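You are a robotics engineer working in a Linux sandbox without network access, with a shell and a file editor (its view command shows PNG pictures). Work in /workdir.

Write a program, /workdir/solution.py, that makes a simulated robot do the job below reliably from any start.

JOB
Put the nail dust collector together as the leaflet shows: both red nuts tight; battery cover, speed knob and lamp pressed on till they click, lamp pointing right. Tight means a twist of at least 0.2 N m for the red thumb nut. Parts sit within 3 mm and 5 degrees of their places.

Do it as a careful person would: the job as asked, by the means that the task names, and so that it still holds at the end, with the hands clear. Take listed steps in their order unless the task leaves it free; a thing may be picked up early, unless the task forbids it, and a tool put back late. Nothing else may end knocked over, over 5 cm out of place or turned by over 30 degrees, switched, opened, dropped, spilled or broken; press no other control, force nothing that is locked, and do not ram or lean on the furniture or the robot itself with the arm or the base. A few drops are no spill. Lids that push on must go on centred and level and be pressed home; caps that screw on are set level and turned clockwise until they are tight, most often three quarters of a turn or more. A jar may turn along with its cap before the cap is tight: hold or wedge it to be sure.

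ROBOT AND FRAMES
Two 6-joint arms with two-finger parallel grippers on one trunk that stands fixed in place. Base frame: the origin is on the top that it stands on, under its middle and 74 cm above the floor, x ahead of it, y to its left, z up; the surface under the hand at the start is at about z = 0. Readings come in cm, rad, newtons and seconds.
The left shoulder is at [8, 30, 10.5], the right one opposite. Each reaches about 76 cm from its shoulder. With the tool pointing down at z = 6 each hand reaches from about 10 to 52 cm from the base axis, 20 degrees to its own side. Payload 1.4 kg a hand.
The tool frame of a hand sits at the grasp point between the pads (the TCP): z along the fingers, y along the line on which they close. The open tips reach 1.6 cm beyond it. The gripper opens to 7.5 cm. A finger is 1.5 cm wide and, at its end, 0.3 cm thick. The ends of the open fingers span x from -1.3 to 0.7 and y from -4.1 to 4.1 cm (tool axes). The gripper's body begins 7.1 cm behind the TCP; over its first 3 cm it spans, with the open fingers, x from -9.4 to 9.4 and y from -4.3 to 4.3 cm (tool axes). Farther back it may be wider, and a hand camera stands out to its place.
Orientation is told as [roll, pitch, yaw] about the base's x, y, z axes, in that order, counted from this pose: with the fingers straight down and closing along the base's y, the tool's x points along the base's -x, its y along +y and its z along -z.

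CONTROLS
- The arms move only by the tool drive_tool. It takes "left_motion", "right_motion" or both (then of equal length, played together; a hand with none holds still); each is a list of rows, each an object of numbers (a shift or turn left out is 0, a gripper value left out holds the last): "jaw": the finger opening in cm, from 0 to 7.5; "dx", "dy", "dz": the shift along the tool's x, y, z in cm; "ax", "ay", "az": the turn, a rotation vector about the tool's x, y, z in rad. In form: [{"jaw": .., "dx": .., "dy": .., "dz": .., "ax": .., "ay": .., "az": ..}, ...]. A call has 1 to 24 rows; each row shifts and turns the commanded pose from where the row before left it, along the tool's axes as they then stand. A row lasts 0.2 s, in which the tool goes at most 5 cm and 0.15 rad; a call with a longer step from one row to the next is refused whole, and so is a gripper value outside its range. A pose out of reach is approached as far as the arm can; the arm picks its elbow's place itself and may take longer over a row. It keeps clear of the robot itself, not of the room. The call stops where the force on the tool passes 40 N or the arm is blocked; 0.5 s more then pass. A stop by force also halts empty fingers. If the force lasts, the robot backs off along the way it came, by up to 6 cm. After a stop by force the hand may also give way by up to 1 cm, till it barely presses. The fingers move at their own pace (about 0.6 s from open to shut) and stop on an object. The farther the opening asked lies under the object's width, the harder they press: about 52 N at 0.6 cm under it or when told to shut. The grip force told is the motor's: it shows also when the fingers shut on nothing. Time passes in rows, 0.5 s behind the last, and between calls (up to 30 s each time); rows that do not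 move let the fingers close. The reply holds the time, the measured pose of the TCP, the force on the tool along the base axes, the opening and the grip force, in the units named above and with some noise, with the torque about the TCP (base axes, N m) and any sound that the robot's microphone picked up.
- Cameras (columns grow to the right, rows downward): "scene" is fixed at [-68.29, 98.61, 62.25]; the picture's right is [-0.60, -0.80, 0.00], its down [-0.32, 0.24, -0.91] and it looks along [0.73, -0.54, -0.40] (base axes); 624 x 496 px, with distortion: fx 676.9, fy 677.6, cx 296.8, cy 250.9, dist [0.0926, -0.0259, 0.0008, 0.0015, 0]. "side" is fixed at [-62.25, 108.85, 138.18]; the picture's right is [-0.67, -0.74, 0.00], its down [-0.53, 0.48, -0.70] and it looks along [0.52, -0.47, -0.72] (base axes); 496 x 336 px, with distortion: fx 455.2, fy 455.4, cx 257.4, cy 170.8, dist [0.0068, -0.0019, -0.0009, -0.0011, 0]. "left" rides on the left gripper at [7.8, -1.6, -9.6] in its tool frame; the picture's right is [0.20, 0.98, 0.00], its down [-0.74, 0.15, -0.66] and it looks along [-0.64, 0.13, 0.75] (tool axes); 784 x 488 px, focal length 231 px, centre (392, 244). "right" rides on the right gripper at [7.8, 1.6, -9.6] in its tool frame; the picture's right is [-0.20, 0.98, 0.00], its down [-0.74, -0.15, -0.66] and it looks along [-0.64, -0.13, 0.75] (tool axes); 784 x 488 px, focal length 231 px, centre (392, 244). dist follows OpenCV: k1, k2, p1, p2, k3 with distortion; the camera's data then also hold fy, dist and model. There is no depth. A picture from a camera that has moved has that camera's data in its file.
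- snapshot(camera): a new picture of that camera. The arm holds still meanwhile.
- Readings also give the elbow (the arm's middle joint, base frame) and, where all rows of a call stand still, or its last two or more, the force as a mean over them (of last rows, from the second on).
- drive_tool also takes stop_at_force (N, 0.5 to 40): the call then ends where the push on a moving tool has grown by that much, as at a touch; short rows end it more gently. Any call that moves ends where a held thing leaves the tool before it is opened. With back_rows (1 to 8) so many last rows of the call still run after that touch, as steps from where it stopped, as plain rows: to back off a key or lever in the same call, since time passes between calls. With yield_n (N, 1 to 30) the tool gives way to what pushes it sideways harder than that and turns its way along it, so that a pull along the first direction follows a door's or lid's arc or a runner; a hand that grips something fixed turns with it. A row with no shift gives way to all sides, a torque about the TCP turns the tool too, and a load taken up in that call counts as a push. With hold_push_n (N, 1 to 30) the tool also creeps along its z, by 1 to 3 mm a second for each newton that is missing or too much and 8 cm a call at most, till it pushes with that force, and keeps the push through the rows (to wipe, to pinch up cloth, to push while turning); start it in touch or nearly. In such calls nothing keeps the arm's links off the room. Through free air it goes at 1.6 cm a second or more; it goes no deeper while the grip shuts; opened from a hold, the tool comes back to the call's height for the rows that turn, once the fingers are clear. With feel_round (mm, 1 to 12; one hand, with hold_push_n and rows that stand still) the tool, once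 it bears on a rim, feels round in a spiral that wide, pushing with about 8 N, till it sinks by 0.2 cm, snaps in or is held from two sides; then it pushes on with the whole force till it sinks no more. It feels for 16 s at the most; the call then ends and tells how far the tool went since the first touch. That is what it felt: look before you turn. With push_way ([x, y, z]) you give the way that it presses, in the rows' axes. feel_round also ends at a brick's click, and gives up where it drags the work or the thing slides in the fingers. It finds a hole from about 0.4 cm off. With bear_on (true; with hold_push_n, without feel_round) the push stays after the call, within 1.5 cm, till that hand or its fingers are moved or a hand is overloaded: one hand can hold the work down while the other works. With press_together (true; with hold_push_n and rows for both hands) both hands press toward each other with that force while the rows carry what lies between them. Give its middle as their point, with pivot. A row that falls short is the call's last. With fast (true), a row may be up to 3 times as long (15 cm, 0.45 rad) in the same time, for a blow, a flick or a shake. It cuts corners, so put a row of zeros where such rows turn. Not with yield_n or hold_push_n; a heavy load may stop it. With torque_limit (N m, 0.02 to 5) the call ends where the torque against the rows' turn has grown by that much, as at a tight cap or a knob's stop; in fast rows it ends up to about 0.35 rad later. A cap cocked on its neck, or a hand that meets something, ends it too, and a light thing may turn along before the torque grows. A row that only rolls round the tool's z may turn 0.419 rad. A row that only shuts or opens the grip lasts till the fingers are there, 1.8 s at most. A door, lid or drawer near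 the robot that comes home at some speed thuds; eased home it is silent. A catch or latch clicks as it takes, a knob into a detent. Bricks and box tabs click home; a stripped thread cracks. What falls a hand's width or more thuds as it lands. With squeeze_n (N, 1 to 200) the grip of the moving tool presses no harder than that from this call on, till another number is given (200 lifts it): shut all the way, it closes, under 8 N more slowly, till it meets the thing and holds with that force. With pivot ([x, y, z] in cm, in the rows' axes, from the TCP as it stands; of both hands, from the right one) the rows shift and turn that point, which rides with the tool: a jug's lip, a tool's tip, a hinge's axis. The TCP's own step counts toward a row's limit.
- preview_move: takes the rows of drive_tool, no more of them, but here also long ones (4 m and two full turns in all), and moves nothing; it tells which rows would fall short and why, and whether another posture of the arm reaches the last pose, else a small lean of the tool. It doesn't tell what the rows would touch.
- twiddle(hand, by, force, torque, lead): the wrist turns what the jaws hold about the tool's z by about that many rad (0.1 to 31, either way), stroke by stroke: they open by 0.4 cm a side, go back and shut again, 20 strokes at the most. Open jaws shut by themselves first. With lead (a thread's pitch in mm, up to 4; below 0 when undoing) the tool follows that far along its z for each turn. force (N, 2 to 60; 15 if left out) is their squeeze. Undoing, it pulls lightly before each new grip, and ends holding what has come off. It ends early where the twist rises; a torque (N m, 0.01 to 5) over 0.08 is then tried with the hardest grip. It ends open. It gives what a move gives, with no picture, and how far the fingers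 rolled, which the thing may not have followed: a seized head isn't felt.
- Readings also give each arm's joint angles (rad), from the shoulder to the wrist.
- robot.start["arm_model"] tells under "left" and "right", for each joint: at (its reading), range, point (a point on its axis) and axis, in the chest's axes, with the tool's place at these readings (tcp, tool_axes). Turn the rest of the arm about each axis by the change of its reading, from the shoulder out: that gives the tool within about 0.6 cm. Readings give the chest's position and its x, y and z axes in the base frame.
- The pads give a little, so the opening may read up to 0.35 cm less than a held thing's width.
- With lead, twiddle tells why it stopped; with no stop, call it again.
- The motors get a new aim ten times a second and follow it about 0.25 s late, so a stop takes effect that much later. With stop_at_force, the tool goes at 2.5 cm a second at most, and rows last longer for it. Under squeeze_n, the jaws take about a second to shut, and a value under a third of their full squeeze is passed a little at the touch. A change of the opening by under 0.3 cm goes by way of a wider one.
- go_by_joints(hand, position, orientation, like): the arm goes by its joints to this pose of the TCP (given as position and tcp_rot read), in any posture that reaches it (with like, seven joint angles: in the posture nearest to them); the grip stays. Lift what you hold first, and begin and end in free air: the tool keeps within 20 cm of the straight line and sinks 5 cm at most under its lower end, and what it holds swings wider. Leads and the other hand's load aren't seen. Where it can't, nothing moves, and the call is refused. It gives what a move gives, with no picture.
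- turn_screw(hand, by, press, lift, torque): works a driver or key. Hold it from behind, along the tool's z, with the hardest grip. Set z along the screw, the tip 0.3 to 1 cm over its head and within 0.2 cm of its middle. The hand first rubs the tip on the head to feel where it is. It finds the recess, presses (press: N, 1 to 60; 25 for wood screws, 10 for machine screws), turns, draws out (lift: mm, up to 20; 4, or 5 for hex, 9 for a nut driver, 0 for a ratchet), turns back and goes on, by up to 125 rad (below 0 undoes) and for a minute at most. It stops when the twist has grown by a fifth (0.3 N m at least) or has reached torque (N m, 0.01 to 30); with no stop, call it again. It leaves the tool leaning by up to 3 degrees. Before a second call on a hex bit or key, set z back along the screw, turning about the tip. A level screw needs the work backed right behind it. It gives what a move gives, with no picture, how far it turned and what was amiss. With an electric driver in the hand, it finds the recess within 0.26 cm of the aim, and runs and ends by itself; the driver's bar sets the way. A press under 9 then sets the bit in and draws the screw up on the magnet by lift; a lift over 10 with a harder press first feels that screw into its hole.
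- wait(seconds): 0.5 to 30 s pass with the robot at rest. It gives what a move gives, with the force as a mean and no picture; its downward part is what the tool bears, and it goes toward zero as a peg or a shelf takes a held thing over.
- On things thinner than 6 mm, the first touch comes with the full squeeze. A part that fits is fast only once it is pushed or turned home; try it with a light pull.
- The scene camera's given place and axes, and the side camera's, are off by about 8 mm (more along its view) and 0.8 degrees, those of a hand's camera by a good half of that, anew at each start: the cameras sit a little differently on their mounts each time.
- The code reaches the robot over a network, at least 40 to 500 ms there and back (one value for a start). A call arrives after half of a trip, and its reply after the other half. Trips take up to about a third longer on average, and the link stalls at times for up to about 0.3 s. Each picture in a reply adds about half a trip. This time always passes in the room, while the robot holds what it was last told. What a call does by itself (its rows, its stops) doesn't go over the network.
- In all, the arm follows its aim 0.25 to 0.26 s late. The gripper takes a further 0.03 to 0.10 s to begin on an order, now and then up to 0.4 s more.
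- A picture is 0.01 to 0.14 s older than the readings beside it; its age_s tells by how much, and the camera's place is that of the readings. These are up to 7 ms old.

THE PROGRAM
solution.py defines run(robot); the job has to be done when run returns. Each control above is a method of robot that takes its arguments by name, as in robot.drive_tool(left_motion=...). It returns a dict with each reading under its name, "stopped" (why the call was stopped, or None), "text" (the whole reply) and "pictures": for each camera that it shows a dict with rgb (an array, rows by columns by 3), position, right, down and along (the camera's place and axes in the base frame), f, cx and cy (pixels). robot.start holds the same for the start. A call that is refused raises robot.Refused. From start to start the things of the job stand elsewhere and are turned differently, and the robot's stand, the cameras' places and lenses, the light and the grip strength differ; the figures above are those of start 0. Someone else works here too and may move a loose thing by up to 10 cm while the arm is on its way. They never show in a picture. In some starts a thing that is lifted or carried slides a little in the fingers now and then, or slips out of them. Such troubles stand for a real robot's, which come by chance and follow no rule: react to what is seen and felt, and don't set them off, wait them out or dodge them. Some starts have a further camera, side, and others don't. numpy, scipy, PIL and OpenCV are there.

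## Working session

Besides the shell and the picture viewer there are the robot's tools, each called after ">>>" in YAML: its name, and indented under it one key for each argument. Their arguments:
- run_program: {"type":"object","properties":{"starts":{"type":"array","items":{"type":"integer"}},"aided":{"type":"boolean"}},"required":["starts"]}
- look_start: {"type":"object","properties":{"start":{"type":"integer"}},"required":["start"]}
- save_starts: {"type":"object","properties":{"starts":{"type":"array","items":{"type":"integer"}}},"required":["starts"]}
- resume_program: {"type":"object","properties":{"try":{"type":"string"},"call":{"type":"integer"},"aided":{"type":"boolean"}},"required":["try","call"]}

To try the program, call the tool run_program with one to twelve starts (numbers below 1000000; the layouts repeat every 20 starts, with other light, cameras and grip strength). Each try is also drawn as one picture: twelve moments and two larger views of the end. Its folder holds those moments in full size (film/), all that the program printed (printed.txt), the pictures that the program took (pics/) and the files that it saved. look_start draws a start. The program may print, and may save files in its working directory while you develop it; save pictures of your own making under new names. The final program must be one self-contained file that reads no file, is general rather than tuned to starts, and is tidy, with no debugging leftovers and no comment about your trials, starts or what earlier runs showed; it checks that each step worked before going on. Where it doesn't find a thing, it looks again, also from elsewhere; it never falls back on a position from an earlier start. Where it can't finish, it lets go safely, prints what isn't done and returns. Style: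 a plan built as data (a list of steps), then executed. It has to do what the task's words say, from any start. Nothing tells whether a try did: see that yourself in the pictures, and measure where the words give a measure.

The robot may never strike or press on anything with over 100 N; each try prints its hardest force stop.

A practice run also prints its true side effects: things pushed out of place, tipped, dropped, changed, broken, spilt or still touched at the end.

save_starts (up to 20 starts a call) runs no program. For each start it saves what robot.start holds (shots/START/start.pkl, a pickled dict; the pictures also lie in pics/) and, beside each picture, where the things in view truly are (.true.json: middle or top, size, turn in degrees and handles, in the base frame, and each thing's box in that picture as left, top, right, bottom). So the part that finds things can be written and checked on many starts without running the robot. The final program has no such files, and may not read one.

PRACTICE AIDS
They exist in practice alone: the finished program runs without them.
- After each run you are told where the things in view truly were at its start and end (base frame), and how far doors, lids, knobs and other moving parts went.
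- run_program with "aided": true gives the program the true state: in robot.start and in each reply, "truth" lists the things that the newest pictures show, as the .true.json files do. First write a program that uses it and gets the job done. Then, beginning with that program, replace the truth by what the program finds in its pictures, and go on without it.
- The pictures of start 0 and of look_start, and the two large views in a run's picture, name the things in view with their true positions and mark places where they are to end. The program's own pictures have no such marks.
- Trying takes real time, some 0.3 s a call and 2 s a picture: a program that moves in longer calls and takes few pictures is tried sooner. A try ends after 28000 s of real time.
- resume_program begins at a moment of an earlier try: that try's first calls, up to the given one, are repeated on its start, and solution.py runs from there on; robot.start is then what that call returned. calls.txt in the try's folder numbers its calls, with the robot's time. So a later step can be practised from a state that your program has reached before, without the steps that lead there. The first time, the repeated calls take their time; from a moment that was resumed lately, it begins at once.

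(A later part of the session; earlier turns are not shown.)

```bash
cd /workdir && ls && wc -l src/*.py && cat src/a_geometry.py src/b_kinematics.py src/c_shapes.py src/d_arm.py
```

```text
_all.py
all7.sh
cl.py
crop.py
dev.py
dev_rec.py
e1.py
e2.py
e3.py
ed.py
f1.py
f2.py
fitd.py
lk.py
mont.py
off.py
old
p.sh
pics
runs
shots
solution.py
src
start0
t1.py
t10.py
t11.py
t12.py
t13.py
t14.py
t15.py
t16.py
t17.py
t2.py
t3.py
t4.py
t5.py
t6.py
t7.py
t8.py
t9.py
tr.sh
v
x1.py
x10.py
x11.py
x12.py
x13.py
x14.py
x2.py
x3.py
x4.py
x5.py
x6.py
x7.py
x8.py
x9.py
x_survey.py
xl.py
   92 src/a_geometry.py
   63 src/b_kinematics.py
  215 src/c_shapes.py
  141 src/d_arm.py
  207 src/e_vision.py
  186 src/f_scene.py
   78 src/g_finder.py
   80 src/h_parts.py
  193 src/i_planner.py
   92 src/j_driver.py
  361 src/k_job.py
   54 src/l_plan.py
 1762 total
"""Puts the nail dust collector together with two arms and their hand cameras.

The hand cameras survey the table, which also calibrates the arms. Each part is then
fetched, lined up with its place by eye, seated by feel and checked in a new picture.
Lengths are in cm and angles in rad; a pose is a 4 x 4 matrix, a twist is (shift, turn).
"""
import itertools
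import re
from contextlib import suppress
from copy import copy
from dataclasses import dataclass, replace

import cv2
import numpy as np
from scipy.linalg import block_diag
from scipy.sparse import csr_matrix
from scipy.sparse.csgraph import dijkstra
from scipy.spatial import ConvexHull, KDTree
from scipy.spatial.transform import Rotation

DEG = np.pi / 180
X, Y, Z = 0, 1, 2


class Trouble(Exception):
    """Something did not work as intended."""


# ---------------------------------------------------------------- geometry

def shift(x=0.0, y=0.0, z=0.0):
    offset = np.stack(np.broadcast_arrays(x, y, z), -1)
    pose = np.tile(np.eye(4), offset.shape[:-1] + (1, 1))
    pose[..., :3, 3] = offset
    return pose


def turn(axis, angle):
    pose = np.tile(np.eye(4), np.shape(angle) + (1, 1))
    a, b = (axis + 1) % 3, (axis + 2) % 3
    pose[..., a, a] = pose[..., b, b] = np.cos(angle)
    pose[..., b, a] = np.sin(angle)
    pose[..., a, b] = -np.sin(angle)
    return pose


def inv(pose):
    return np.linalg.inv(pose)


def apply(pose, points):
    return np.asarray(points) @ np.swapaxes(pose[..., :3, :3], -1, -2) + pose[..., None, :3, 3]


def from_twist(twist):
    twist = np.asarray(twist, float)
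    pose = shift(*twist.T[:3])
    pose[..., :3, :3] = Rotation.from_rotvec(twist[..., 3:]).as_matrix()
    return pose


def to_twist(pose):
    return np.concatenate([pose[..., :3, 3], Rotation.from_matrix(pose[..., :3, :3]).as_rotvec()], -1)


def adjoint(pose):
    """Carries a twist from the pose's own axes into those of its parent."""
    axes = pose[:3, :3]
    return np.block([[axes, np.cross(pose[:3, 3], axes.T).T], [np.zeros((3, 3)), axes]])


def norm(vectors):
    return np.linalg.norm(vectors, axis=-1)


def unit(vectors):
    return vectors / (norm(vectors)[..., None] + 1e-12)


def wrap(angle, period=2 * np.pi):
    return (angle + period / 2) % period - period / 2


def spread(shifts, degrees):
    """Covariance of a twist with these standard deviations."""
    return np.diag(np.r_[np.ones(3) * shifts, np.ones(3) * degrees * DEG] ** 2)


def lattice(*axes):
    return np.stack(np.meshgrid(*axes, indexing="ij"), -1).reshape(-1, len(axes))


# ---------------------------------------------------------------- kinematics

SIDES = {"left": 1, "right": -1}
LINKS = shift(*np.array([[0, 0, 0], [2, 0, 0], [0, 0, 26.4], [-6, 0, 24.5], [0, 0, 7.4], [0, 0, 0],
                         [4.4, 0, 16.63]]).T)
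AXES = (Z, Y, Y, Y, X, Z)
LOWEST = np.array([-2.58, -1.535, 0.035, -1.535, -1.535, -2.059])
HIGHEST = np.array([2.58, 2.059, 3.054, 1.535, 1.535, 2.059])
STIFFNESS = np.array([80, 80, 80, 10, 10, 10])
DOWN = turn(Y, np.pi)


def chain(foot, joints, links=LINKS):
    """The poses of the six joints and of the tool."""
    poses = [foot]
    for link, axis, angle in zip(links, AXES, np.moveaxis(joints, -1, 0)):
        poses.append(poses[-1] @ link @ turn(axis, angle))
    return poses[1:] + [poses[-1] @ links[6]]


def posture(swing, reach, height, lean, roll, spin):
    """Joint angles for a wrist at this reach and height from the foot; NaN if too far."""
    upper, fore = LINKS[2, Z, 3], norm(LINKS[3, :3, 3])
    x = reach - LINKS[1, X, 3] - LINKS[4, Z, 3] * np.sin(lean)
    z = height + LINKS[4, Z, 3] * np.cos(lean)
    cosine = (x * x + z * z - upper ** 2 - fore ** 2) / (2 * upper * fore)
    bend = np.arccos(np.where(abs(cosine) < 0.98, cosine, np.nan))
    shoulder = np.arctan2(x, z) - np.arctan2(fore * np.sin(bend), upper + fore * cosine)
    elbow = bend - np.arctan2(LINKS[3, X, 3], LINKS[3, Z, 3])
    return np.stack(np.broadcast_arrays(swing, shoulder, elbow, np.pi - lean - shoulder - elbow, roll, spin), -1)


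def solve(foot, tool):
    """Joint angles at which the motors read this tool pose."""
    wrist = inv(foot) @ tool @ inv(LINKS[6])
    x, y, z = np.moveaxis(wrist[..., :3, 3], -1, 0)
    swing = np.arctan2(y, x)
    m = turn(Z, -swing) @ wrist
    return posture(swing, np.hypot(x, y), z, np.arctan2(m[..., X, Z], -m[..., Z, Z]),
                   np.arcsin(np.clip(-m[..., Y, Z], -1, 1)), np.arctan2(m[..., Y, X], m[..., Y, Y]))


def withdrawn(joints, up, back):
    """This posture with the wrist raised and drawn in; the hand leans outwards where it has to."""
    x, y, z = np.moveaxis(chain(np.eye(4), joints)[4][..., :3, 3], -1, 0)
    swing, shoulder, elbow, pitch, roll, spin = np.moveaxis(joints, -1, 0)
    moved = posture(swing, np.hypot(x, y) - back, z + up, np.pi - shoulder - elbow - pitch, roll, spin)
    moved[..., 3] = np.minimum(moved[..., 3], np.maximum(pitch, HIGHEST[3] - 0.04))
    return moved


def windup(joints, lever, force):
    """How far each joint's aim must lead for the tool to push down with this force at a point of its own."""
    *poses, tool = chain(np.eye(4), joints)
    point = apply(tool, [lever])[0]
    return [np.cross(point - pose[:3, 3], [0, 0, -force / 100]) @ pose[:3, axis] for pose, axis in zip(poses, AXES)] / STIFFNESS


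def leeway(joints):
    """Angle left to the nearest joint limit; negative if the posture is impossible."""
    return np.nan_to_num(np.minimum(joints - LOWEST, HIGHEST - joints), nan=-9).min(-1)


# ---------------------------------------------------------------- shapes

def ring(half_x, half_y, radius, z, at=(0, 0)):
    """Outline of a level rectangle with rounded corners."""
    arc = np.linspace(0, np.pi / 2, 7) if radius else np.zeros(1)
    if radius >= max(half_x, half_y):
        arc = arc[:-1]
    return np.vstack([
        np.c_[at[0] + sx * (half_x - radius) + radius * np.cos(arc + k * np.pi / 2),
              at[1] + sy * (half_y - radius) + radius * np.sin(arc + k * np.pi / 2), np.full(len(arc), z)]
        for k, (sx, sy) in enumerate(((1, 1), (-1, 1), (-1, -1), (1, -1)))])


def box(half_x, half_y, bottom, top, radius=0.0, at=(0, 0)):
    return np.array([ring(half_x, half_y, radius, z, at) for z in (bottom, top)])


def cushion(half_x, half_y, bottom, top, radius, bevel, at=(0, 0)):
    """A box with all its edges rounded off."""
    arc = np.linspace(0, np.pi / 2, 5)
    insets, drops = bevel * (1 - np.cos(arc)), bevel * (1 - np.sin(arc))
    return np.array([ring(half_x - i, half_y - i, max(radius - i, 0.02), z, at)
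                     for i, z in zip(np.r_[insets[::-1], insets], np.r_[bottom + drops[::-1], top - drops])])


def lathe(*profile, at=(0, 0)):
    return np.array([ring(radius, radius, radius, z, at) for radius, z in profile])


class Shape:
    """Edges to look for, coloured spots, and convex solids that hide things and must not be hit."""

    def __init__(self, step=0.3):
        self.step = step
        self.edges = np.zeros((0, 14))
        self.solids = []
        self.radius = 0
        self.colour, self.spots = None, np.zeros((0, 3))

    points = property(lambda self: self.edges[:, 0:3])
    outline = property(lambda self: self.points[::len(self.edges) // 70 + 1])
    tangents = property(lambda self: self.edges[:, 3:6])
    sharp = property(lambda self: self.edges[:, 12] > 0)
    weights = property(lambda self: self.edges[:, 13])

    def line(self, start, end, weight=1.0, faces=None):
        """Adds an edge between two faces, given by their normals."""
        start, way = np.array(start, float), np.subtract(end, start)
        count = max(1, int(norm(way) / self.step + 0.5))
        faces = np.array([[0, 0, 1], [0, 0, -1]] if faces is None else faces)
        rest = np.r_[unit(way), faces.ravel(), faces[0] @ faces[1] < 0.75, weight * norm(way) / count]
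        points = start + np.outer((np.arange(count) + 0.5) / count, way)
        if weight:
            self.edges = np.vstack([self.edges, np.c_[points, np.tile(rest, (count, 1))]])
        return self

    def loop(self, points, weight=1.0):
        for start, end in zip(points, np.roll(points, -1, 0)):
            self.line(start, end, weight)
        return self

    def solid(self, points):
        points = np.reshape(points, (-1, 3))
        planes = ConvexHull(points).equations
        planes = planes[np.unique(planes.round(3), axis=0, return_index=True)[1]]
        middle = (points.max(0) + points.min(0)) / 2
        self.solids.append((planes, middle, norm(points - middle).max()))
        self.radius = max(self.radius, norm(points).max())
        return self

    def body(self, rings, weight=1.0, foot=0.5, head=1.0, solid=True):
        """Adds a stack of rings with all its edges; the end rings count `foot` and `head` times as much."""
        beside = np.roll(rings, -1, 1)
        up = unit(np.cross(rings[0], beside[0]).sum(0)) * np.ones_like(rings[0])
        faces = np.array([-up, *unit(np.cross(beside[1:] - rings[:-1], rings[1:] - beside[:-1])), up])
        for k, m in np.ndindex(rings.shape[:2]):
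            self.line(rings[k, m], beside[k, m], weight * {0: foot, len(rings) - 1: head}.get(k, 1), faces[[k, k + 1], m])
            if k:
                self.line(rings[k - 1, m], rings[k, m], weight, faces[k, [m - 1, m]])
        return self.solid(rings) if solid else self

    def paint(self, colour, xs, ys, z):
        self.colour, self.spots = colour, np.vstack([self.spots, lattice(xs, ys, [z])])
        return self

    def hides(self, eye, points, margin=-0.03):
        hidden = np.zeros(len(points), bool)
        rays = eye - points
        for planes, middle, radius in self.solids:
            near = np.flatnonzero(ray_gap(eye, points, middle[None])[:, 0] < radius + margin)
            outside = points[near] @ planes[:, :3].T + planes[:, 3] - margin
            rate = rays[near] @ planes[:, :3].T + 1e-12
            entry = np.where(rate < 0, -outside / rate, 0).max(1, initial=0)
            hidden[near] |= entry < np.where(rate > 0, -outside / rate, 1).min(1, initial=1)
        return hidden

    def distance(self, points, limit):
        """A lower bound on each point's distance from the shape, up to the limit."""
        gaps = np.full(len(points), float(limit))
        close = np.flatnonzero(norm(points) < self.radius + limit)
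        for planes, middle, radius in self.solids:
            near = close[norm(points[close] - middle) < radius + gaps[close]]
            gaps[near] = np.minimum(gaps[near], (points[near] @ planes[:, :3].T + planes[:, 3]).max(1))
        return gaps

    def facing(self, eye):
        """Indices of the creases and outlines that show from this place."""
        first, second = (((eye - self.points) * self.edges[:, i:i + 3]).sum(1) > 0 for i in (6, 9))
        index = np.flatnonzero(np.where(self.sharp, first | second, first ^ second))
        return index[~self.hides(eye, self.points[index])]


def ray_gap(eye, points, centres):
    """How closely each line of sight passes each centre."""
    rays, offsets = points - eye, centres - eye
    along = unit(rays) @ offsets.T
    reached = np.clip(along, 0, norm(rays)[:, None])
    return np.sqrt(np.maximum((offsets ** 2).sum(1) - 2 * along * reached + reached ** 2, 0))


DECK = 8.54
WELL = (0, -2.475)
STUDS = ((-5.94, -2.475), (5.94, -2.475))
BAY = (-13.65, -2.475)
SHAFT = (13.65, -5.44)
REST_PINS = ((-6.93, 7.12), (6.93, 7.12))
LAMP_PIN = (-13.65, 5.55)
BRUSH_HOLE = (13.65, 4.94)
FLOOR, BOSS_TOP, STUD_TOP, LEDGE, BAY_FLOOR, REBATE = 0.9, 3.02, 4.58, 5.2, 7.52, 7.93


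def housing_shape():
    shape = Shape(0.5).body(box(16.6, 10.06, 0, DECK, 1.74), foot=0.1, solid=False)
    shape.loop(ring(10.7, 6.75, 0, DECK, WELL)).loop(ring(10.2, 6.26, 0, REBATE, WELL), 0.5)
    shape.loop(ring(1.9, 3.53, 0, DECK, BAY)).loop(ring(1.28, 1.28, 1.28, DECK, BRUSH_HOLE))
    for side in (-1, 1):
        shape.solid(box(3.18, 10.03, 0, REBATE, 1.7, (side * 13.4, 0)))
        shape.solid(box(2.93, 10.03, 0, DECK, 1.7, (side * 13.66, 0)))
        shape.solid(box(10.24, 0.29, 0, LEDGE, at=(0, WELL[1] + side * 6.06)))
    shape.solid(box(14, 2.87, 0, DECK, at=(0, 7.16))).solid(box(14, 0.39, 0, DECK, at=(0, -9.64)))
    shape.solid(box(14, 3.11, 0, REBATE, at=(0, 6.92))).solid(box(14, 0.63, 0, REBATE, at=(0, -9.39)))
    pins = [(at, 0.39, DECK, DECK + 0.81) for at in REST_PINS] + [(at, 0.29, DECK, DECK + 1) for at in (SHAFT, LAMP_PIN)]
    pins += [(at, 0.7, FLOOR, BOSS_TOP) for at in STUDS] + [(at, 0.26, BOSS_TOP, STUD_TOP) for at in STUDS]
    for at, radius, bottom, top in pins:
        shape.body(lathe((radius, bottom), (radius, top), at=at), 0.3, foot=0)
    for at in (SHAFT, LAMP_PIN):
        shape.loop(ring(0.7, 0.7, 0.7, DECK + 0.03, at))
    return shape.paint("white", (-13, 13), (-8, 2, 8), DECK).paint("white", (-4, 4), (7,), DECK)


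def leaflet_shape():
    board = apply(shift(0, -9.4, 0.3) @ turn(X, 62 * DEG), box(21, 14.85, -0.2, 0, at=(0, 14.85)))
    shape = Shape(1.0).loop(board[1]).solid([*board[1], (-21, 9.7, 0), (21, 9.7, 0)])
    return shape.paint("paper", (-18, 0, 18), (-8.5,), 2.0)


def fan_shape():
    shape = Shape().body(box(4.37, 4.37, 0, 2.41, 0.62)).loop(ring(4.12, 4.12, 4.12, 2.41), 0.3)
    shape.body(lathe((1.8, 2.41), (1.8, 3.91)), foot=0)
    for side in (-1, 1):
        shape.body(box(1.5, 1.17, 2.03, 2.41, at=(side * 5.53, 0)))
        shape.loop(ring(0.36, 0.36, 0.36, 2.41, (side * 5.94, 0)), 0.5)
    return shape.paint("black", (-3.6, 3.6), (-3.6, 3.6), 2.45).paint("black", (-5, 5), (0,), 2.45)


def filter_shape():
    shape = Shape(0.4).body(box(10.17, 6.19, 0, 1.17), foot=1).body(box(2.43, 0.49, 1.17, 2.47), foot=0)
    for side in (-1, 1):
        shape.loop(ring(9.65, 2.53, 0, 1.17, (0, side * 3.14)))
    return shape.paint("teal", (-9.9, -5, 5, 9.9), (-5.9, 0, 5.9), 1.2)


def grille_shape():
    shape = Shape(0.4).body(box(10.66, 6.69, 0, 0.4, 0.32)).body(box(1.95, 0.43, 0.4, 1.75), foot=0.2)
    return shape.paint("copper", (-10.2, -5, 5, 10.2), (-6.3, 0, 6.3), 0.4)


def battery_shape():
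    return Shape().body(cushion(1.81, 3.47, 0, 2.27, 0.33, 0.28)).paint("blue", (-1.2, 1.2), (-2.8, 0, 2.8), 2.25)


def cover_shape():
    return Shape().body(box(2.21, 3.85, 0, 1.64, 0.38)).paint("pink", (-1.5, 1.5), (-3, 0, 3), 1.67)


def knob_shape():
    return Shape().body(lathe((1.32, 0), (1.28, 1.42), (1.12, 1.7))).paint("pink", (-0.5, 0.5), (-0.5, 0.5), 1.2)


def nut_shape():
    shape = Shape().body(lathe((1.28, 0.57), (1.21, 1.6)), foot=1).body(lathe((0.8, 0), (0.8, 0.6)), 0.5)
    return shape.loop(ring(0.32, 0.32, 0.32, 1.6), 0.5).paint("red", (-0.5, 0.5), (-0.5, 0.5), 1.2)


def rest_shape():
    shape = Shape(0.4).body(box(10.9, 2.25, 0, 1.1, 1.15), foot=0.7, head=0)
    shape.body(cushion(11.05, 2.38, 1.04, 3.39, 1.04, 0.99), foot=0)
    return shape.paint("mauve", (-9, -3, 3, 9), (-0.8, 0.8), 2.45)


def brush_shape():
    shape = Shape().body(lathe((1.18, 0), (1.18, 3.36)))
    shape.body(lathe((1.18, 3.36), (1.53, 4.6), (1.77, 5.3), (1.8, 5.8), (1.62, 6.2), (1.1, 6.59), (0.2, 6.77)), foot=0)
    return shape.paint("purple", (-0.7, 0.7), (-0.7, 0.7), 5.6)


def lamp_shape():
    shape = Shape().body(lathe((1.71, 0), (1.71, 0.42), (1.11, 2.05)), foot=0.8, head=0)
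    shape.body(lathe((1.11, 2.0), (1.11, 2.72), (1.06, 2.84), (0.93, 2.92)), foot=0)
    shape.body(lathe((0.27, 2.9), (0.27, 8)), 0.4, foot=0, head=0)
    shape.body(cushion(1.72, 0.91, 8.96, 9.8, 0.34, 0.32, (3.32, 0)), foot=1)
    shape.solid([[x, y, z] for x, z in ((-0.28, 8), (0.28, 8), (0.3, 9.3), (1.6, 9.7), (1.6, 9.1)) for y in (-0.28, 0.28)])
    return shape.paint("white", (-0.7, 0.7), (-0.7, 0.7), 1.2).paint("white", (2.4, 3.3, 4.2), (0,), 9.5)


# ---------------------------------------------------------------- the arms

TIP = 1.6
MAX_JAW = 7.5
STICKING = 0.35 * DEG
FINGER_TIP = [[0.46, 0, 1.6], [0.46, 0.26, 1.6], [-0.8, 0, 1.6], [-0.8, 0.26, 1.6]]
FINGER_WAIST = [[0.48, 0, -1.13], [0.48, 0.74, -1.13], [-2.8, 0, -1.13], [-2.8, 0.4, -1.13]]
FINGER_ROOT = [[0.5, 0, -4.8], [0.5, 2.3, -4.8], [-5.6, 0, -4.8], [-5.6, 1.8, -4.8]]
FINGER = (Shape().solid(FINGER_TIP + FINGER_WAIST).solid(FINGER_WAIST + FINGER_ROOT)
          .solid(box(3.7, 1.25, -6.9, -4.8, at=(-3.15, 1.25))))
PALM = Shape().solid(box(3.9, 4.9, -10, -6.3, at=(-3.3, 0)))
# Balls (x, y, z, radius) that cover the links, by their place in the chain.
LINK_BALLS = {
    0: [(0, 0, -7, 4.2), (2, 0, 0, 4.8)],
    1: [(0, 0, z, 4.0) for z in (6, 11, 16, 21)] + [(0, 0, 26.4, 5.5)],
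    2: [(-4, 0, 3, 4.8)] + [(-6, 0, z, 3.8) for z in (8, 12, 16, 20)] + [(-6, 0, 24.5, 4.4)],
    3: [(0, 0, 7.4, 4.2), (-6, 0, 7.4, 4.4)],
    5: [(0, 0, 4.5, 3.4)],
    6: [(-3, y, -6, 4.8) for y in (-3.5, 3.5)] + [(-1, y, -1, 2.6) for y in (-3.8, 3.8)] + [(8, 0, -10.3, 3), (4, 0, -10.5, 1.5)],
}
MAST = Shape().solid(lathe((5.5, 0), (5, 6))).solid([ring(3.5, 3.5, 3.5, 6), ring(3.5, 3.5, 3.5, 60, (-15, 0))])
# Errors of such an arm, typical and their deviation: the joints' zeros, their sag per N m and
# their play (degrees); then the twists of the foot, of five links and of the tool (cm, degrees).
ERROR_UNITS = np.ravel([[DEG] * 6] * 3 + [[1, 1, 1, DEG, DEG, DEG]] * 7)
TYPICAL_ERRORS = ERROR_UNITS * np.ravel(
    [[0, 0.4, -0.1, 0, 0, 0], [0, 0.01, 0.05, 0.43, 0.96, 0], [-0.11, -0.03, -0.01, -0.01, -0.02, 0],
     [0.25, 0, -0.4, 0, -0.9, 0]] + [[0] * 6] * 5 + [[0.07, 0, -0.2, 0, 0, 0]])
ERROR_DEVIATIONS = ERROR_UNITS * np.ravel(
    [[0.4, 0.5, 0.6, 2.3, 1.6, 3], [0, 0.03, 0.03, 0.06, 0.08, 0], [0.03] * 6, [1, 0.45, 0.25, 0.25, 0.3, 0]]
    + [[0.12, 0.04, 0.12, 0.1, 0.1, 0.1]] * 5 + [[0.1, 0.05, 0.1, 0.17, 0.15, 0.4]])


def finger_outline(side, gap):
    """The edges of both fingers as a hand's own camera sees them."""
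    blade = [(0.48, 2.28, -4.81), (0.48, 0.74, -1.13), (0.46, 0.26, 1.6), (0.43, 0, 1.6), (-0.79, 0, 1.57),
             (-4.09, 0, -2.83)]
    strokes = [(-side, [(-1.01, 2.48, -6.11), (0.53, 2.5, -6.09)] + blade), (-side, [(0.53, 2.5, -6.09), (0.51, 0, -6.22)]),
               (side, [(0.3, 2.47, -6.18)] + blade), (side, [(0.56, -3.5, -6.32), (0.57, -1.4, -6.32)])]
    shape = Shape(0.22)
    for sign, stroke in strokes:
        for start, end in itertools.pairwise((np.array(stroke) + [0, gap / 2, 0]) * [1, sign, 1]):
            shape.line(start, end)
    return shape


def hand_solids(gap):
    """(shape, pose in the tool's axes) of the palm and the fingers."""
    return [(PALM, np.eye(4))] + [(FINGER, np.diag([1, side, 1, 1]) @ shift(y=gap / 2)) for side in (1, -1)]


def hand_probes(side, gap):
    """Balls (x, y, z, radius) in the tool's axes that stand for a hand when room is checked."""
    levels = np.array([FINGER_TIP, FINGER_WAIST, FINGER_ROOT])
    finger = np.vstack([*np.linspace(levels[0], levels[1], 4)[:-1], *np.linspace(levels[1], levels[2], 4)]) + [0, gap / 2, 0]
    palm = lattice(np.linspace(-7.2, 0.6, 5), np.linspace(-1, 1, 9) * max(4.9, gap / 2 + 2.5), [-6.3])
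    points = np.vstack([finger, finger * [1, -1, 1], palm])
    return np.vstack([np.c_[points, np.zeros(len(points))], (8.4, -1.7 * side, -10.3, 2.6), (4, 0, -10.5, 1.5)])


def weight_torques(joints):
    """Torque of the arm's own weight on each joint, in N m."""
    poses = chain(np.eye(4), joints)
    at, along = [pose[..., :3, 3] for pose in poses], poses[6][..., :3, Z]
    masses = ((1, 1.4, (at[1] + at[2]) / 2), (2, 1.0, (at[2] + at[3]) / 2), (3, 0.47, (at[3] + at[4]) / 2),
              (4, 0.4, at[4] + 3 * along), (5, 0.6, at[4] + 8 * along))
    return np.stack([sum((np.cross(centre - at[j], [0, 0, -0.098 * kg]) * poses[j][..., :3, axis]).sum(-1)
                         for link, kg, centre in masses if link >= j) for j, axis in enumerate(AXES)], -1)


def camera_pose(picture):
    pose = shift(*picture["position"])
    pose[:3, :3] = Rotation.from_matrix(np.transpose([picture[key] for key in ("right", "down", "along")])).as_matrix()
    return pose


class Arm:
    """Readings, commanded posture and calibration of one arm."""

    def __init__(self, hand, start):
        self.hand = hand
        self.foot = shift(6, 30 * SIDES[hand], 10.5)
        self.parked = posture(SIDES[hand] * 1.0, 21, 31, 0.4, 0, 0)
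        self.errors = TYPICAL_ERRORS
        self.play = np.zeros(6)
        self.joints = self.aim = self.passed = solve(self.foot, self.read_pose(start))
        self.told_mount = self.mount = inv(self.read_pose(start)) @ camera_pose(start["pictures"][hand])
        self.nudge, self.nudged_at = np.zeros(6), self.joints
        self.note(start)

    def read_pose(self, reply):
        roll, pitch, yaw = reply[self.hand + "_tcp_rot"]
        return shift(*reply[self.hand + "_position"]) @ turn(Z, yaw) @ turn(Y, pitch) @ turn(X, roll) @ DOWN

    def note(self, reply):
        self.joints = solve(self.foot, self.read_pose(reply))
        self.gap = reply[self.hand + "_finger_gap"]
        self.squeeze = reply[self.hand + "_gripper_force"]
        self.torque = np.array(reply[self.hand + "_ft_torque"])
        self.pass_through(self.joints)

    def pass_through(self, joints):
        """Keeps track of the side of its play on which each joint lies."""
        self.play = np.clip(self.play + (joints - self.passed) / (0.13 * DEG), -1, 1)
        self.passed = joints

    def motor_pose(self, joints):
        return chain(self.foot, joints)[-1]

    def model(self, joints, play, errors=None):
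        """Where the tool truly is when the motors read these angles."""
        zero, sag, slack, *twists = np.split(self.errors if errors is None else errors, 10, -1)
        links = [link @ from_twist(twist) for link, twist in zip(LINKS, twists)]
        return chain(self.foot, joints + zero + sag * weight_torques(joints) + slack * play, links)[-1]

    def tool_at(self, joints):
        """The model, corrected near the posture of the last picture by what that picture showed."""
        nearness = np.exp(-(norm(joints - self.nudged_at) / 0.5) ** 2)
        return self.model(joints, self.play) @ from_twist(self.nudge * nearness[..., None])

    @property
    def pose(self):
        return self.tool_at(self.joints)

    def joints_for(self, tool):
        """Motor angles that truly put the tool at this pose; NaN where it is out of reach."""
        joints = solve(self.foot, tool)
        for _ in range(3):
            known = np.where(np.isnan(joints), self.joints, joints)
            joints = solve(self.foot, tool @ inv(self.tool_at(known)) @ self.motor_pose(known))
        return joints

    def rough_joints_for(self, tool):
        """The same within a degree, quickly."""
        zero, _, _, foot, *_, tip = np.split(self.errors, 10)
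        return solve(self.foot @ from_twist(foot), tool @ inv(from_twist(tip))) - zero

    def balls(self, joints, links):
        """Centres and radii of the balls that cover these links."""
        poses = chain(self.foot @ from_twist(self.errors[18:24]), joints + self.errors[:6])
        return (np.concatenate([apply(poses[k], np.array(LINK_BALLS[k])[:, :3]) for k in links], -2),
                np.array([ball[3] for k in links for ball in LINK_BALLS[k]]))
```

```bash
cd /workdir && cat src/k_job.py src/l_plan.py
```

```text
# ---------------------------------------------------------------- the job

SURVEY = ([(0, 30, 29, 0.3, 0, 0), (-1.1, 22, 26, 0.15, 0, 0)]
          + [(swing, 20, 31, 0.4, -0.55, 1.57) for swing in (-1.3, -0.65, 0, 0.65, 1.3)]
          + [(1.1, 22, 26, 0.15, 0, 0)]
          + [(swing, 34, 31, 0.42, 0.55, -1.57) for swing in (1.4, 0.8, 0.2, -0.4, -1.0)])
LOOKOUTS = np.array([posture(swing, reach, 27, 0.32, -0.35 * spin, spin)
                     for swing, reach, spin in lattice(np.linspace(-1.75, 1.75, 11), (16, 26, 36), (-1.5, 0, 1.5))])
MAX_LEAD = np.array([0.55, 0.55, 1.5 * DEG])
LIGHT_SQUEEZE, FULL_SQUEEZE = 20, 200
PUSHES = (7, 11, 16, 22)
SNUG, TIGHT = 0.14, 0.38
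MAX_TURNS = 10


class Missing(Trouble):
    """A thing is not where it should be."""

    def __init__(self, thing):
        super().__init__("the %s is not where it should be" % thing.name)
        self.thing = thing


class Job:
    """The skills that the plan's steps are made of."""

    def __init__(self, robot):
        self.arms = [Arm(hand, robot.start) for hand in SIDES]
        self.housing, self.leaflet = Thing("housing", housing_shape()), Thing("leaflet", leaflet_shape())
        self.parts = {part.name: part for part in make_parts()}
        self.scene = Scene(self.arms, [self.housing, self.leaflet, *self.parts.values()])
        self.planner, self.driver = Planner(self.scene), Driver(robot, self.arms)
        self.pressed = set()

    # Looking

    def survey(self):
        self.driver.move({arm: posture(arm.aim[0], 34, 29, 0.35, *arm.aim[4:]) for arm in self.arms})
        views = []
        for stop in SURVEY:
            self.driver.move({arm: posture(*stop) for arm in self.arms}, still=1)
            views += [self.driver.picture(arm) for arm in self.arms]
        for arm in self.arms:
            calibrate_mount([view for view in views if view.arm is arm])
        self.scene.calibrate(views)
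        for things in ([self.housing], [self.leaflet], self.parts.values()):
            self.find(things, views)
        self.driver.move({arm: arm.parked for arm in self.arms})

    def find(self, things, views, area=TABLE):
        """Places each thing where it fits the pictures best: on the table, where it was last, or on its seat."""
        aside = [other for other in self.scene.things if other in things or other.carrier in things]
        chart = Chart(views, [(other.shape, other.pose) for other in self.scene.known(aside)], area)
        for thing in things:
            thing.found, rated = False, []
            flat = FLAT + (thing is self.leaflet) * spread([2, 0, 0], 0)
            free = (pose for _, pose in chart.candidates(thing.shape, np.eye(4), thing.period)
                    if self.planner.room_at(apply(pose, thing.shape.spots), self.scene.carried(thing)).min() > 0)
            guesses = [(pose, flat, None) for pose in itertools.islice(free, 3)]
            if thing.carrier is self.housing:
                guesses.append((thing.pose, LOOSE, self.housing))
            for guess in guesses:
                self.scene.put(thing, *guess)
                rated.append(self.scene.rate(thing, views))
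            if guesses:
                self.scene.put(thing, *guesses[np.argmax(rated)])
            thing.found = max(rated, default=0) > 0.3
            DEV(self, thing, "FOUND", np.array(rated), thing.found and thing.pose[:3, 3])
        for view in views:
            self.scene.observe(view, self.scene.known())

    def look(self, arm, *wanted):
        """Takes a picture in which the wanted things have to show unless something hides them."""
        view = self.driver.picture(arm)
        others = [other for other in self.arms if other is not arm]
        missing = self.scene.observe(view, [thing for thing in self.scene.known([self.leaflet]) if thing.carrier not in others])
        arm.nudge, arm.nudged_at = view.nudge, view.joints
        for thing in wanted:
            if thing in missing:
                raise Missing(thing)
        return view

    def look_over(self, points, count, but=()):
        """Pictures from the lookouts of the empty hands that together show these points best."""
        bodies = [(thing.shape, thing.pose) for thing in self.scene.known(but)]
        stops = [(arm, joints) for arm in self.arms if not self.scene.carried(arm)
                 for joints in LOOKOUTS[self.planner.room(arm, LOOKOUTS, MAX_JAW) > 2]]
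        shown = np.array([self.driver.outlook(*stop).shows(points, bodies) for stop in stops])
        chosen = []
        for _ in range(count):
            chosen.append(shown.sum(1).argmax())
            shown *= np.where(shown[chosen[-1]] > 0, 0.4, 1)
            shown[chosen[-1]] = 0
        views = []
        for arm, joints in (stops[k] for k in sorted(set(chosen))):
            self.travel(arm, joints)
            views.append(self.look(arm))
        return views

    def search(self, thing):
        """Looks for a thing from new places: round where it was last, and then all over the table."""
        areas = [(TABLE, 14)]
        if thing.found:
            areas.insert(0, (thing.pose[:2, 3] + np.array([[-1], [1]]) * (13 + thing.shape.radius), 4))
        for area, count in areas:
            self.find([thing], self.look_over(lattice(*np.linspace(*area, 3 * count).T, [1]), count, [thing]), area)
            if thing.found:
                return
        raise Trouble("the %s is nowhere to be seen" % thing.name)

    def judge(self, part):
        """Decides whether a part sits on its seat; if so, it is from then on a landmark of the housing."""
        seats = self.housing.pose @ part.seat @ part.twins
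        seat = seats[norm(to_twist(inv(seats) @ part.pose)[:, 3:]).argmin()]
        x, y, *_, yaw = to_twist(inv(seat) @ part.pose)
        rise = apply(part.pose - seat, part.shape.outline)[:, Z].max()
        part.seated = np.hypot(x, y) < 0.45 and -1 < rise < part.home + 0.2 and (abs(yaw) < 4 * DEG or part.period == ROUND)
        DEV(self, part, "JUDGE", off(self, part) / _U, round(rise, 2), part.seated)
        if part.seated:
            self.scene.put(part, seat @ turn(Z, yaw), spread([0.07, 0.07, 0.03 + 0.5 * (rise > 0.4)], [0.2, 0.2, 0.6]), self.housing)

    def clicked(self, part):
        """Whether the last sound from the part's catch was that of its taking."""
        sounds = [sound for sound, at in self.driver.clicks
                  if part is min(self.pressed, key=lambda other: norm((self.housing.pose @ other.seat)[:3, 3] - at))]
        return sounds[-1:] == ["snap"]

    # Moving

    def travel(self, arm, joints, short=0):
        """Moves an arm to a posture, or to so many cm short of it, with the other arm out of the way."""
        for other in self.arms:
            if other is not arm and joints is not arm.parked:
                self.park(other)
        postures, paces = self.planner.route(arm, joints)
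        far = norm(arm.motor_pose(postures)[:, :3, 3] - arm.motor_pose(joints)[:3, 3]) >= short
        if far[1:].any():
            end = np.flatnonzero(far)[-1] + 1
            self.driver.move({arm: postures[:end]}, pace=paces[:end])

    def park(self, arm):
        if norm(arm.joints - arm.parked) > 0.05:
            self.travel(arm, arm.parked)

    def jaws(self, arm, opening, **options):
        self.driver.call("drive_tool", **{arm.hand + "_motion": [{"jaw": float(opening)}]}, **options)

    # Handling

    @staticmethod
    def holds(arm, part):
        return -0.5 < arm.gap - part.grip.width < 0.35

    def check_grip(self, arm, part):
        if not self.holds(arm, part):
            raise Missing(part)

    def reach(self, arm, part, grip, roll=0.0):
        """Brings the open fingers round a part."""
        part.grip = grip
        self.travel(arm, arm.joints_for(grip.ways(part.pose, roll)[1]), short=8)
        self.jaws(arm, grip.opening(WIDE))
        self.look(arm)
        self.travel(arm, arm.joints_for(grip.ways(part.pose, roll)[1]))
        self.scene.unsettle(part, FLAT / 50)
        self.look(arm, part)
        self.driver.glide(arm, raised(grip.ways(part.pose, roll)[0], 0.1))
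        self.look(arm)
        self.driver.settle(arm, grip.ways(part.pose, roll)[0], 0.12, 4)

    def pick(self, arm, part, grip, roll):
        self.reach(arm, part, grip, roll)
        self.jaws(arm, 0, squeeze_n=FULL_SQUEEZE)
        aligned = grip.ways(part.pose, roll)[0] @ inv(grip.pose)
        self.scene.put(part, aligned, spread([0.15, 0.15, 0.06], 1.2) + LOOSE * abs(roll) / 0.2, arm)
        self.driver.glide(arm, raised(arm.pose, 2))
        self.check_grip(arm, part)
        self.look(arm, part)

    def let_go(self, arm, part):
        self.driver.follow({arm: arm.joints})
        self.jaws(arm, max(part.grip.opening(NARROW), min(arm.gap + NARROW, MAX_JAW)))
        self.driver.glide(arm, part.pose @ part.grip.standoff @ inv(part.pose) @ arm.pose)

    def set_down(self, arm, part, pose):
        self.travel(arm, arm.joints_for(raised(pose, HOVER) @ inv(part.local)))
        self.look(arm)
        self.driver.follow({arm: self.driver.line(arm, raised(pose, -0.35) @ inv(part.local))}, pace=0.1)
        self.scene.put(part, pose, FLAT / 2)
        self.let_go(arm, part)
        self.look(arm, part)

    def fetch(self, part):
        """Gets the part into a hand that can mount it, if need be by way of the table; returns its place in the housing."""
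        for thing in (self.housing, part):
            if not thing.found:
                self.search(thing)
        mountings = self.planner.mountings(part, self.housing.pose @ part.seat)
        detour = mountings[0][0] + DETOUR
        for _ in range(3):
            if part.carrier not in self.arms:
                _, arm, grip, roll = self.planner.picking(part, part.pose, [(min(cost, detour), *how) for cost, *how in mountings])
                if arm is None:
                    raise Trouble("the %s or its seat is out of reach" % part.name)
                DEV(self, part, "PICK", arm.hand, round(grip.tilt / DEG), round(roll / DEG), grip.width)
                self.pick(arm, part, grip, roll)
            arm, part.grip = part.carrier, replace(part.grip, pose=inv(part.local))
            cost, pose = self.planner.placing(arm, part, self.housing.pose @ part.seat @ part.twins, part.grip)
            if cost < detour + 1.5:
                return inv(self.housing.pose) @ pose
            DEV(self, part, "RELAY", cost, detour)
            self.set_down(arm, part, self.planner.resting_place(arm, part, mountings))
        raise Trouble("no grip on the %s suits its seat" % part.name)

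    def insert(self, arm, part, place):
        """Lowers the part into its place; where it lands on a rim, it is lifted and tried at the likeliest spot left."""
        spots = lattice(*[np.linspace(-0.4, 0.4, 21)] * 2)
        chances = (1 + (norm(spots) / 0.18) ** 2) ** -2
        lead, lag, lift, pecks = np.zeros(3), 0.1, [], 0

        def at(level):
            x, y, yaw = np.r_[spots[chances.argmax()], 0] + lead
            return arm.joints_for(self.housing.pose @ shift(x, y, level - lag) @ place @ turn(Z, yaw) @ inv(part.local))

        def offset():
            pose = inv(self.housing.pose) @ part.pose
            return np.r_[(pose - place)[:3, 3], to_twist(inv(place) @ pose)[5]]

        self.scene.unsettle(self.housing, FLAT / 100)
        for short in (8, 0):
            self.travel(arm, at(part.travel + HOVER), short)
            self.scene.unsettle(part, LOOSE / 100)
            self.look(arm, self.housing, part)
        for _ in range(36):
            before = offset()[Z]
            engaged = before < part.travel - 0.4
            level = before - (0.5 if engaged else 0.38)
            self.driver.follow({arm: lift + [at(level)]}, pace=0.1)
            self.check_grip(arm, part)
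            blocked, lift = before - 0.12 < offset()[Z] < part.travel + 0.4, []
            if blocked and pecks % 4 == 0:
                self.scene.unsettle(part, LOOSE / 100)
                self.look(arm)
            x, y, height, yaw = offset()
            DEV(self, part, "ins", offset() / [1, 1, 1, DEG], spots[chances.argmax()], lead / [1, 1, DEG], round(lag, 2), blocked)
            if blocked and height < part.home:
                return
            if height > part.travel + 0.4:
                lag = np.clip(lag + 0.7 * (height - level), -0.5, 0.8)
            if blocked or not engaged:
                lead = np.clip(lead + 0.55 * (np.r_[spots[chances.argmax()], 0] - [x, y, yaw]), -MAX_LEAD, MAX_LEAD)
            if blocked:
                chances *= 1 - 0.8 * np.exp(-(norm(spots - [x, y]) / 0.07) ** 2)
                lift, pecks = [at(height + 0.65)], pecks + 1
        raise Trouble("the %s does not go in" % part.name)

    def mount(self, part):
        place = self.fetch(part)
        self.insert(part.carrier, part, place)
        return part.carrier

    def regrip(self, part):
        _, arm, grip, _ = self.planner.picking(part, part.pose, [(0, arm, grip) for arm in self.arms for grip in part.grips])
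        if arm is None:
            raise Trouble("the %s is out of reach" % part.name)
        self.reach(arm, part, grip)
        self.jaws(arm, 0, squeeze_n=FULL_SQUEEZE)
        self.check_grip(arm, part)
        return arm

    def release(self, arm, part):
        """Lets go of a mounted part and checks that it sits."""
        self.scene.put(part, part.pose, spread(0.12, 1), self.housing)
        self.let_go(arm, part)
        self.look(arm, self.housing, part)
        self.judge(part)
        if not part.seated:
            raise Missing(part)

    def recover(self, trouble):
        """Frees the hands of what they do not hold properly, and finds out where a missing thing is."""
        lost = [trouble.thing] if isinstance(trouble, Missing) else []
        for arm in self.arms:
            for part in self.scene.carried(arm):
                if not self.holds(arm, part):
                    self.scene.put(part, part.pose, LOOSE, self.housing)
                    lost = [part]
            if not self.scene.carried(arm) and arm.squeeze > 3:
                self.jaws(arm, min(arm.gap + NARROW, MAX_JAW))
        for thing in lost:
            if thing.carrier in self.arms:
                self.scene.unsettle(thing, 6 * LOOSE)
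                self.look(thing.carrier)
            else:
                self.search(thing)
                if thing is not self.housing:
                    self.judge(thing)

    def withdraw(self):
        """Puts down what the hands still hold and parks them."""
        for arm in self.arms:
            for part in self.scene.carried(arm):
                self.set_down(arm, part, self.planner.resting_place(arm, part, [(0, arm, part.grip)]))
            self.park(arm)

    # The kinds of step

    def place(self, part):
        if not part.seated:
            self.release(self.mount(part), part)

    def press_on(self, part):
        self.pressed.add(part)
        if part.seated and self.clicked(part):
            return
        arm = self.regrip(part) if part.seated else self.mount(part)
        for force in PUSHES:
            if not self.clicked(part):
                lever = (inv(arm.pose) @ part.pose)[:3, 3]
                self.driver.follow({arm: arm.joints + windup(arm.joints, lever, force)}, pace=0.2)
                DEV(self, part, "push", force)
        self.release(arm, part)
        if not self.clicked(part):
            raise Trouble("the %s has not clicked" % part.name)

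    def tighten(self, part):
        """Runs a nut down in strokes with a light grip, then tightens it bit by bit with the full grip."""
        def tools(angles, level):
            return self.housing.pose @ part.seat @ shift(z=level) @ turn(Z, angles) @ grip.pose

        self.place(part)
        arm, angles = max(((arm, self.planner.stroke(arm, part, self.housing.pose @ part.seat)) for arm in self.arms),
                          key=lambda option: len(option[1]))
        if len(angles) < 4:
            raise Trouble("there is no room to turn the %s" % part.name)
        DEV(self, part, "stroke", arm.hand, angles[[0, -1]] / DEG)
        grip = part.grip = part.grips[0]
        now, snug = angles.mean(), False
        self.travel(arm, arm.joints_for(grip.standoff @ tools(now, 0.8)))
        self.jaws(arm, grip.opening(WIDE))
        self.look(arm, self.housing, part)
        self.driver.glide(arm, tools(now, 0.3))
        for stroke in range(int(MAX_TURNS * 2 * np.pi / np.ptp(angles))):
            self.jaws(arm, grip.opening(NARROW))
            self.driver.move({arm: arm.joints_for(tools(np.linspace(now, angles[0], 12), 0.25))})
            if stroke % 3 == 0:
                self.scene.unsettle(part, spread([0.02, 0.02, 0.15], 1))
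                self.look(arm)
            self.driver.settle(arm, tools(angles[0], 0.25), 0.17)
            self.jaws(arm, 0, squeeze_n=FULL_SQUEEZE if snug else LIGHT_SQUEEZE)
            self.check_grip(arm, part)
            for piece in np.array_split(arm.joints_for(tools(angles[1:], 0.1)), len(angles) - 1 if snug else 1):
                self.driver.follow({arm: piece})
                if snug and arm.torque[Z] > TIGHT:
                    self.scene.put(part, self.housing.pose @ part.seat, spread(0.05, 1), self.housing)
                    return self.release(arm, part)
            snug, now = arm.torque[Z] > SNUG, angles[-1]
            DEV(self, part, "stroke", stroke, arm.torque, snug)
        raise Trouble("the %s does not get tight" % part.name)


# ---------------------------------------------------------------- the plan

ATTEMPTS = 6
PLAN = [
    (Job.survey,),
    (Job.place, "fan"),
    (Job.place, "first nut"),
    (Job.tighten, "first nut"),
    (Job.place, "second nut"),
    (Job.tighten, "second nut"),
    (Job.place, "filter"),
    (Job.place, "grille"),
    (Job.place, "battery"),
    (Job.press_on, "battery cover"),
    (Job.press_on, "speed knob"),
    (Job.place, "wrist rest"),
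    (Job.press_on, "lamp"),
    (Job.place, "brush"),
    (Job.withdraw,),
]


def describe(step):
    return " ".join([step[0].__name__.replace("_", " "), *step[1:]])


def perform(job, step):
    """Does a step, recovering from trouble and trying again; tells whether it worked."""
    skill, *names = step
    trouble = None
    for _ in range(ATTEMPTS):
        try:
            if trouble:
                job.recover(trouble)
            skill(job, *(job.parts[name] for name in names))
            return True
        except Trouble as error:
            print("%s: %s" % (describe(step), error))
            trouble = error
    return False


def run(robot):
    job = Job(robot)
    for number, step in enumerate(PLAN):
        if not perform(job, step):
            with suppress(Trouble):
                job.recover(None)
            perform(job, PLAN[-1])
            print("Not done:", "; ".join(map(describe, PLAN[number:])))
            return
    print("The dust collector is put together.")
```

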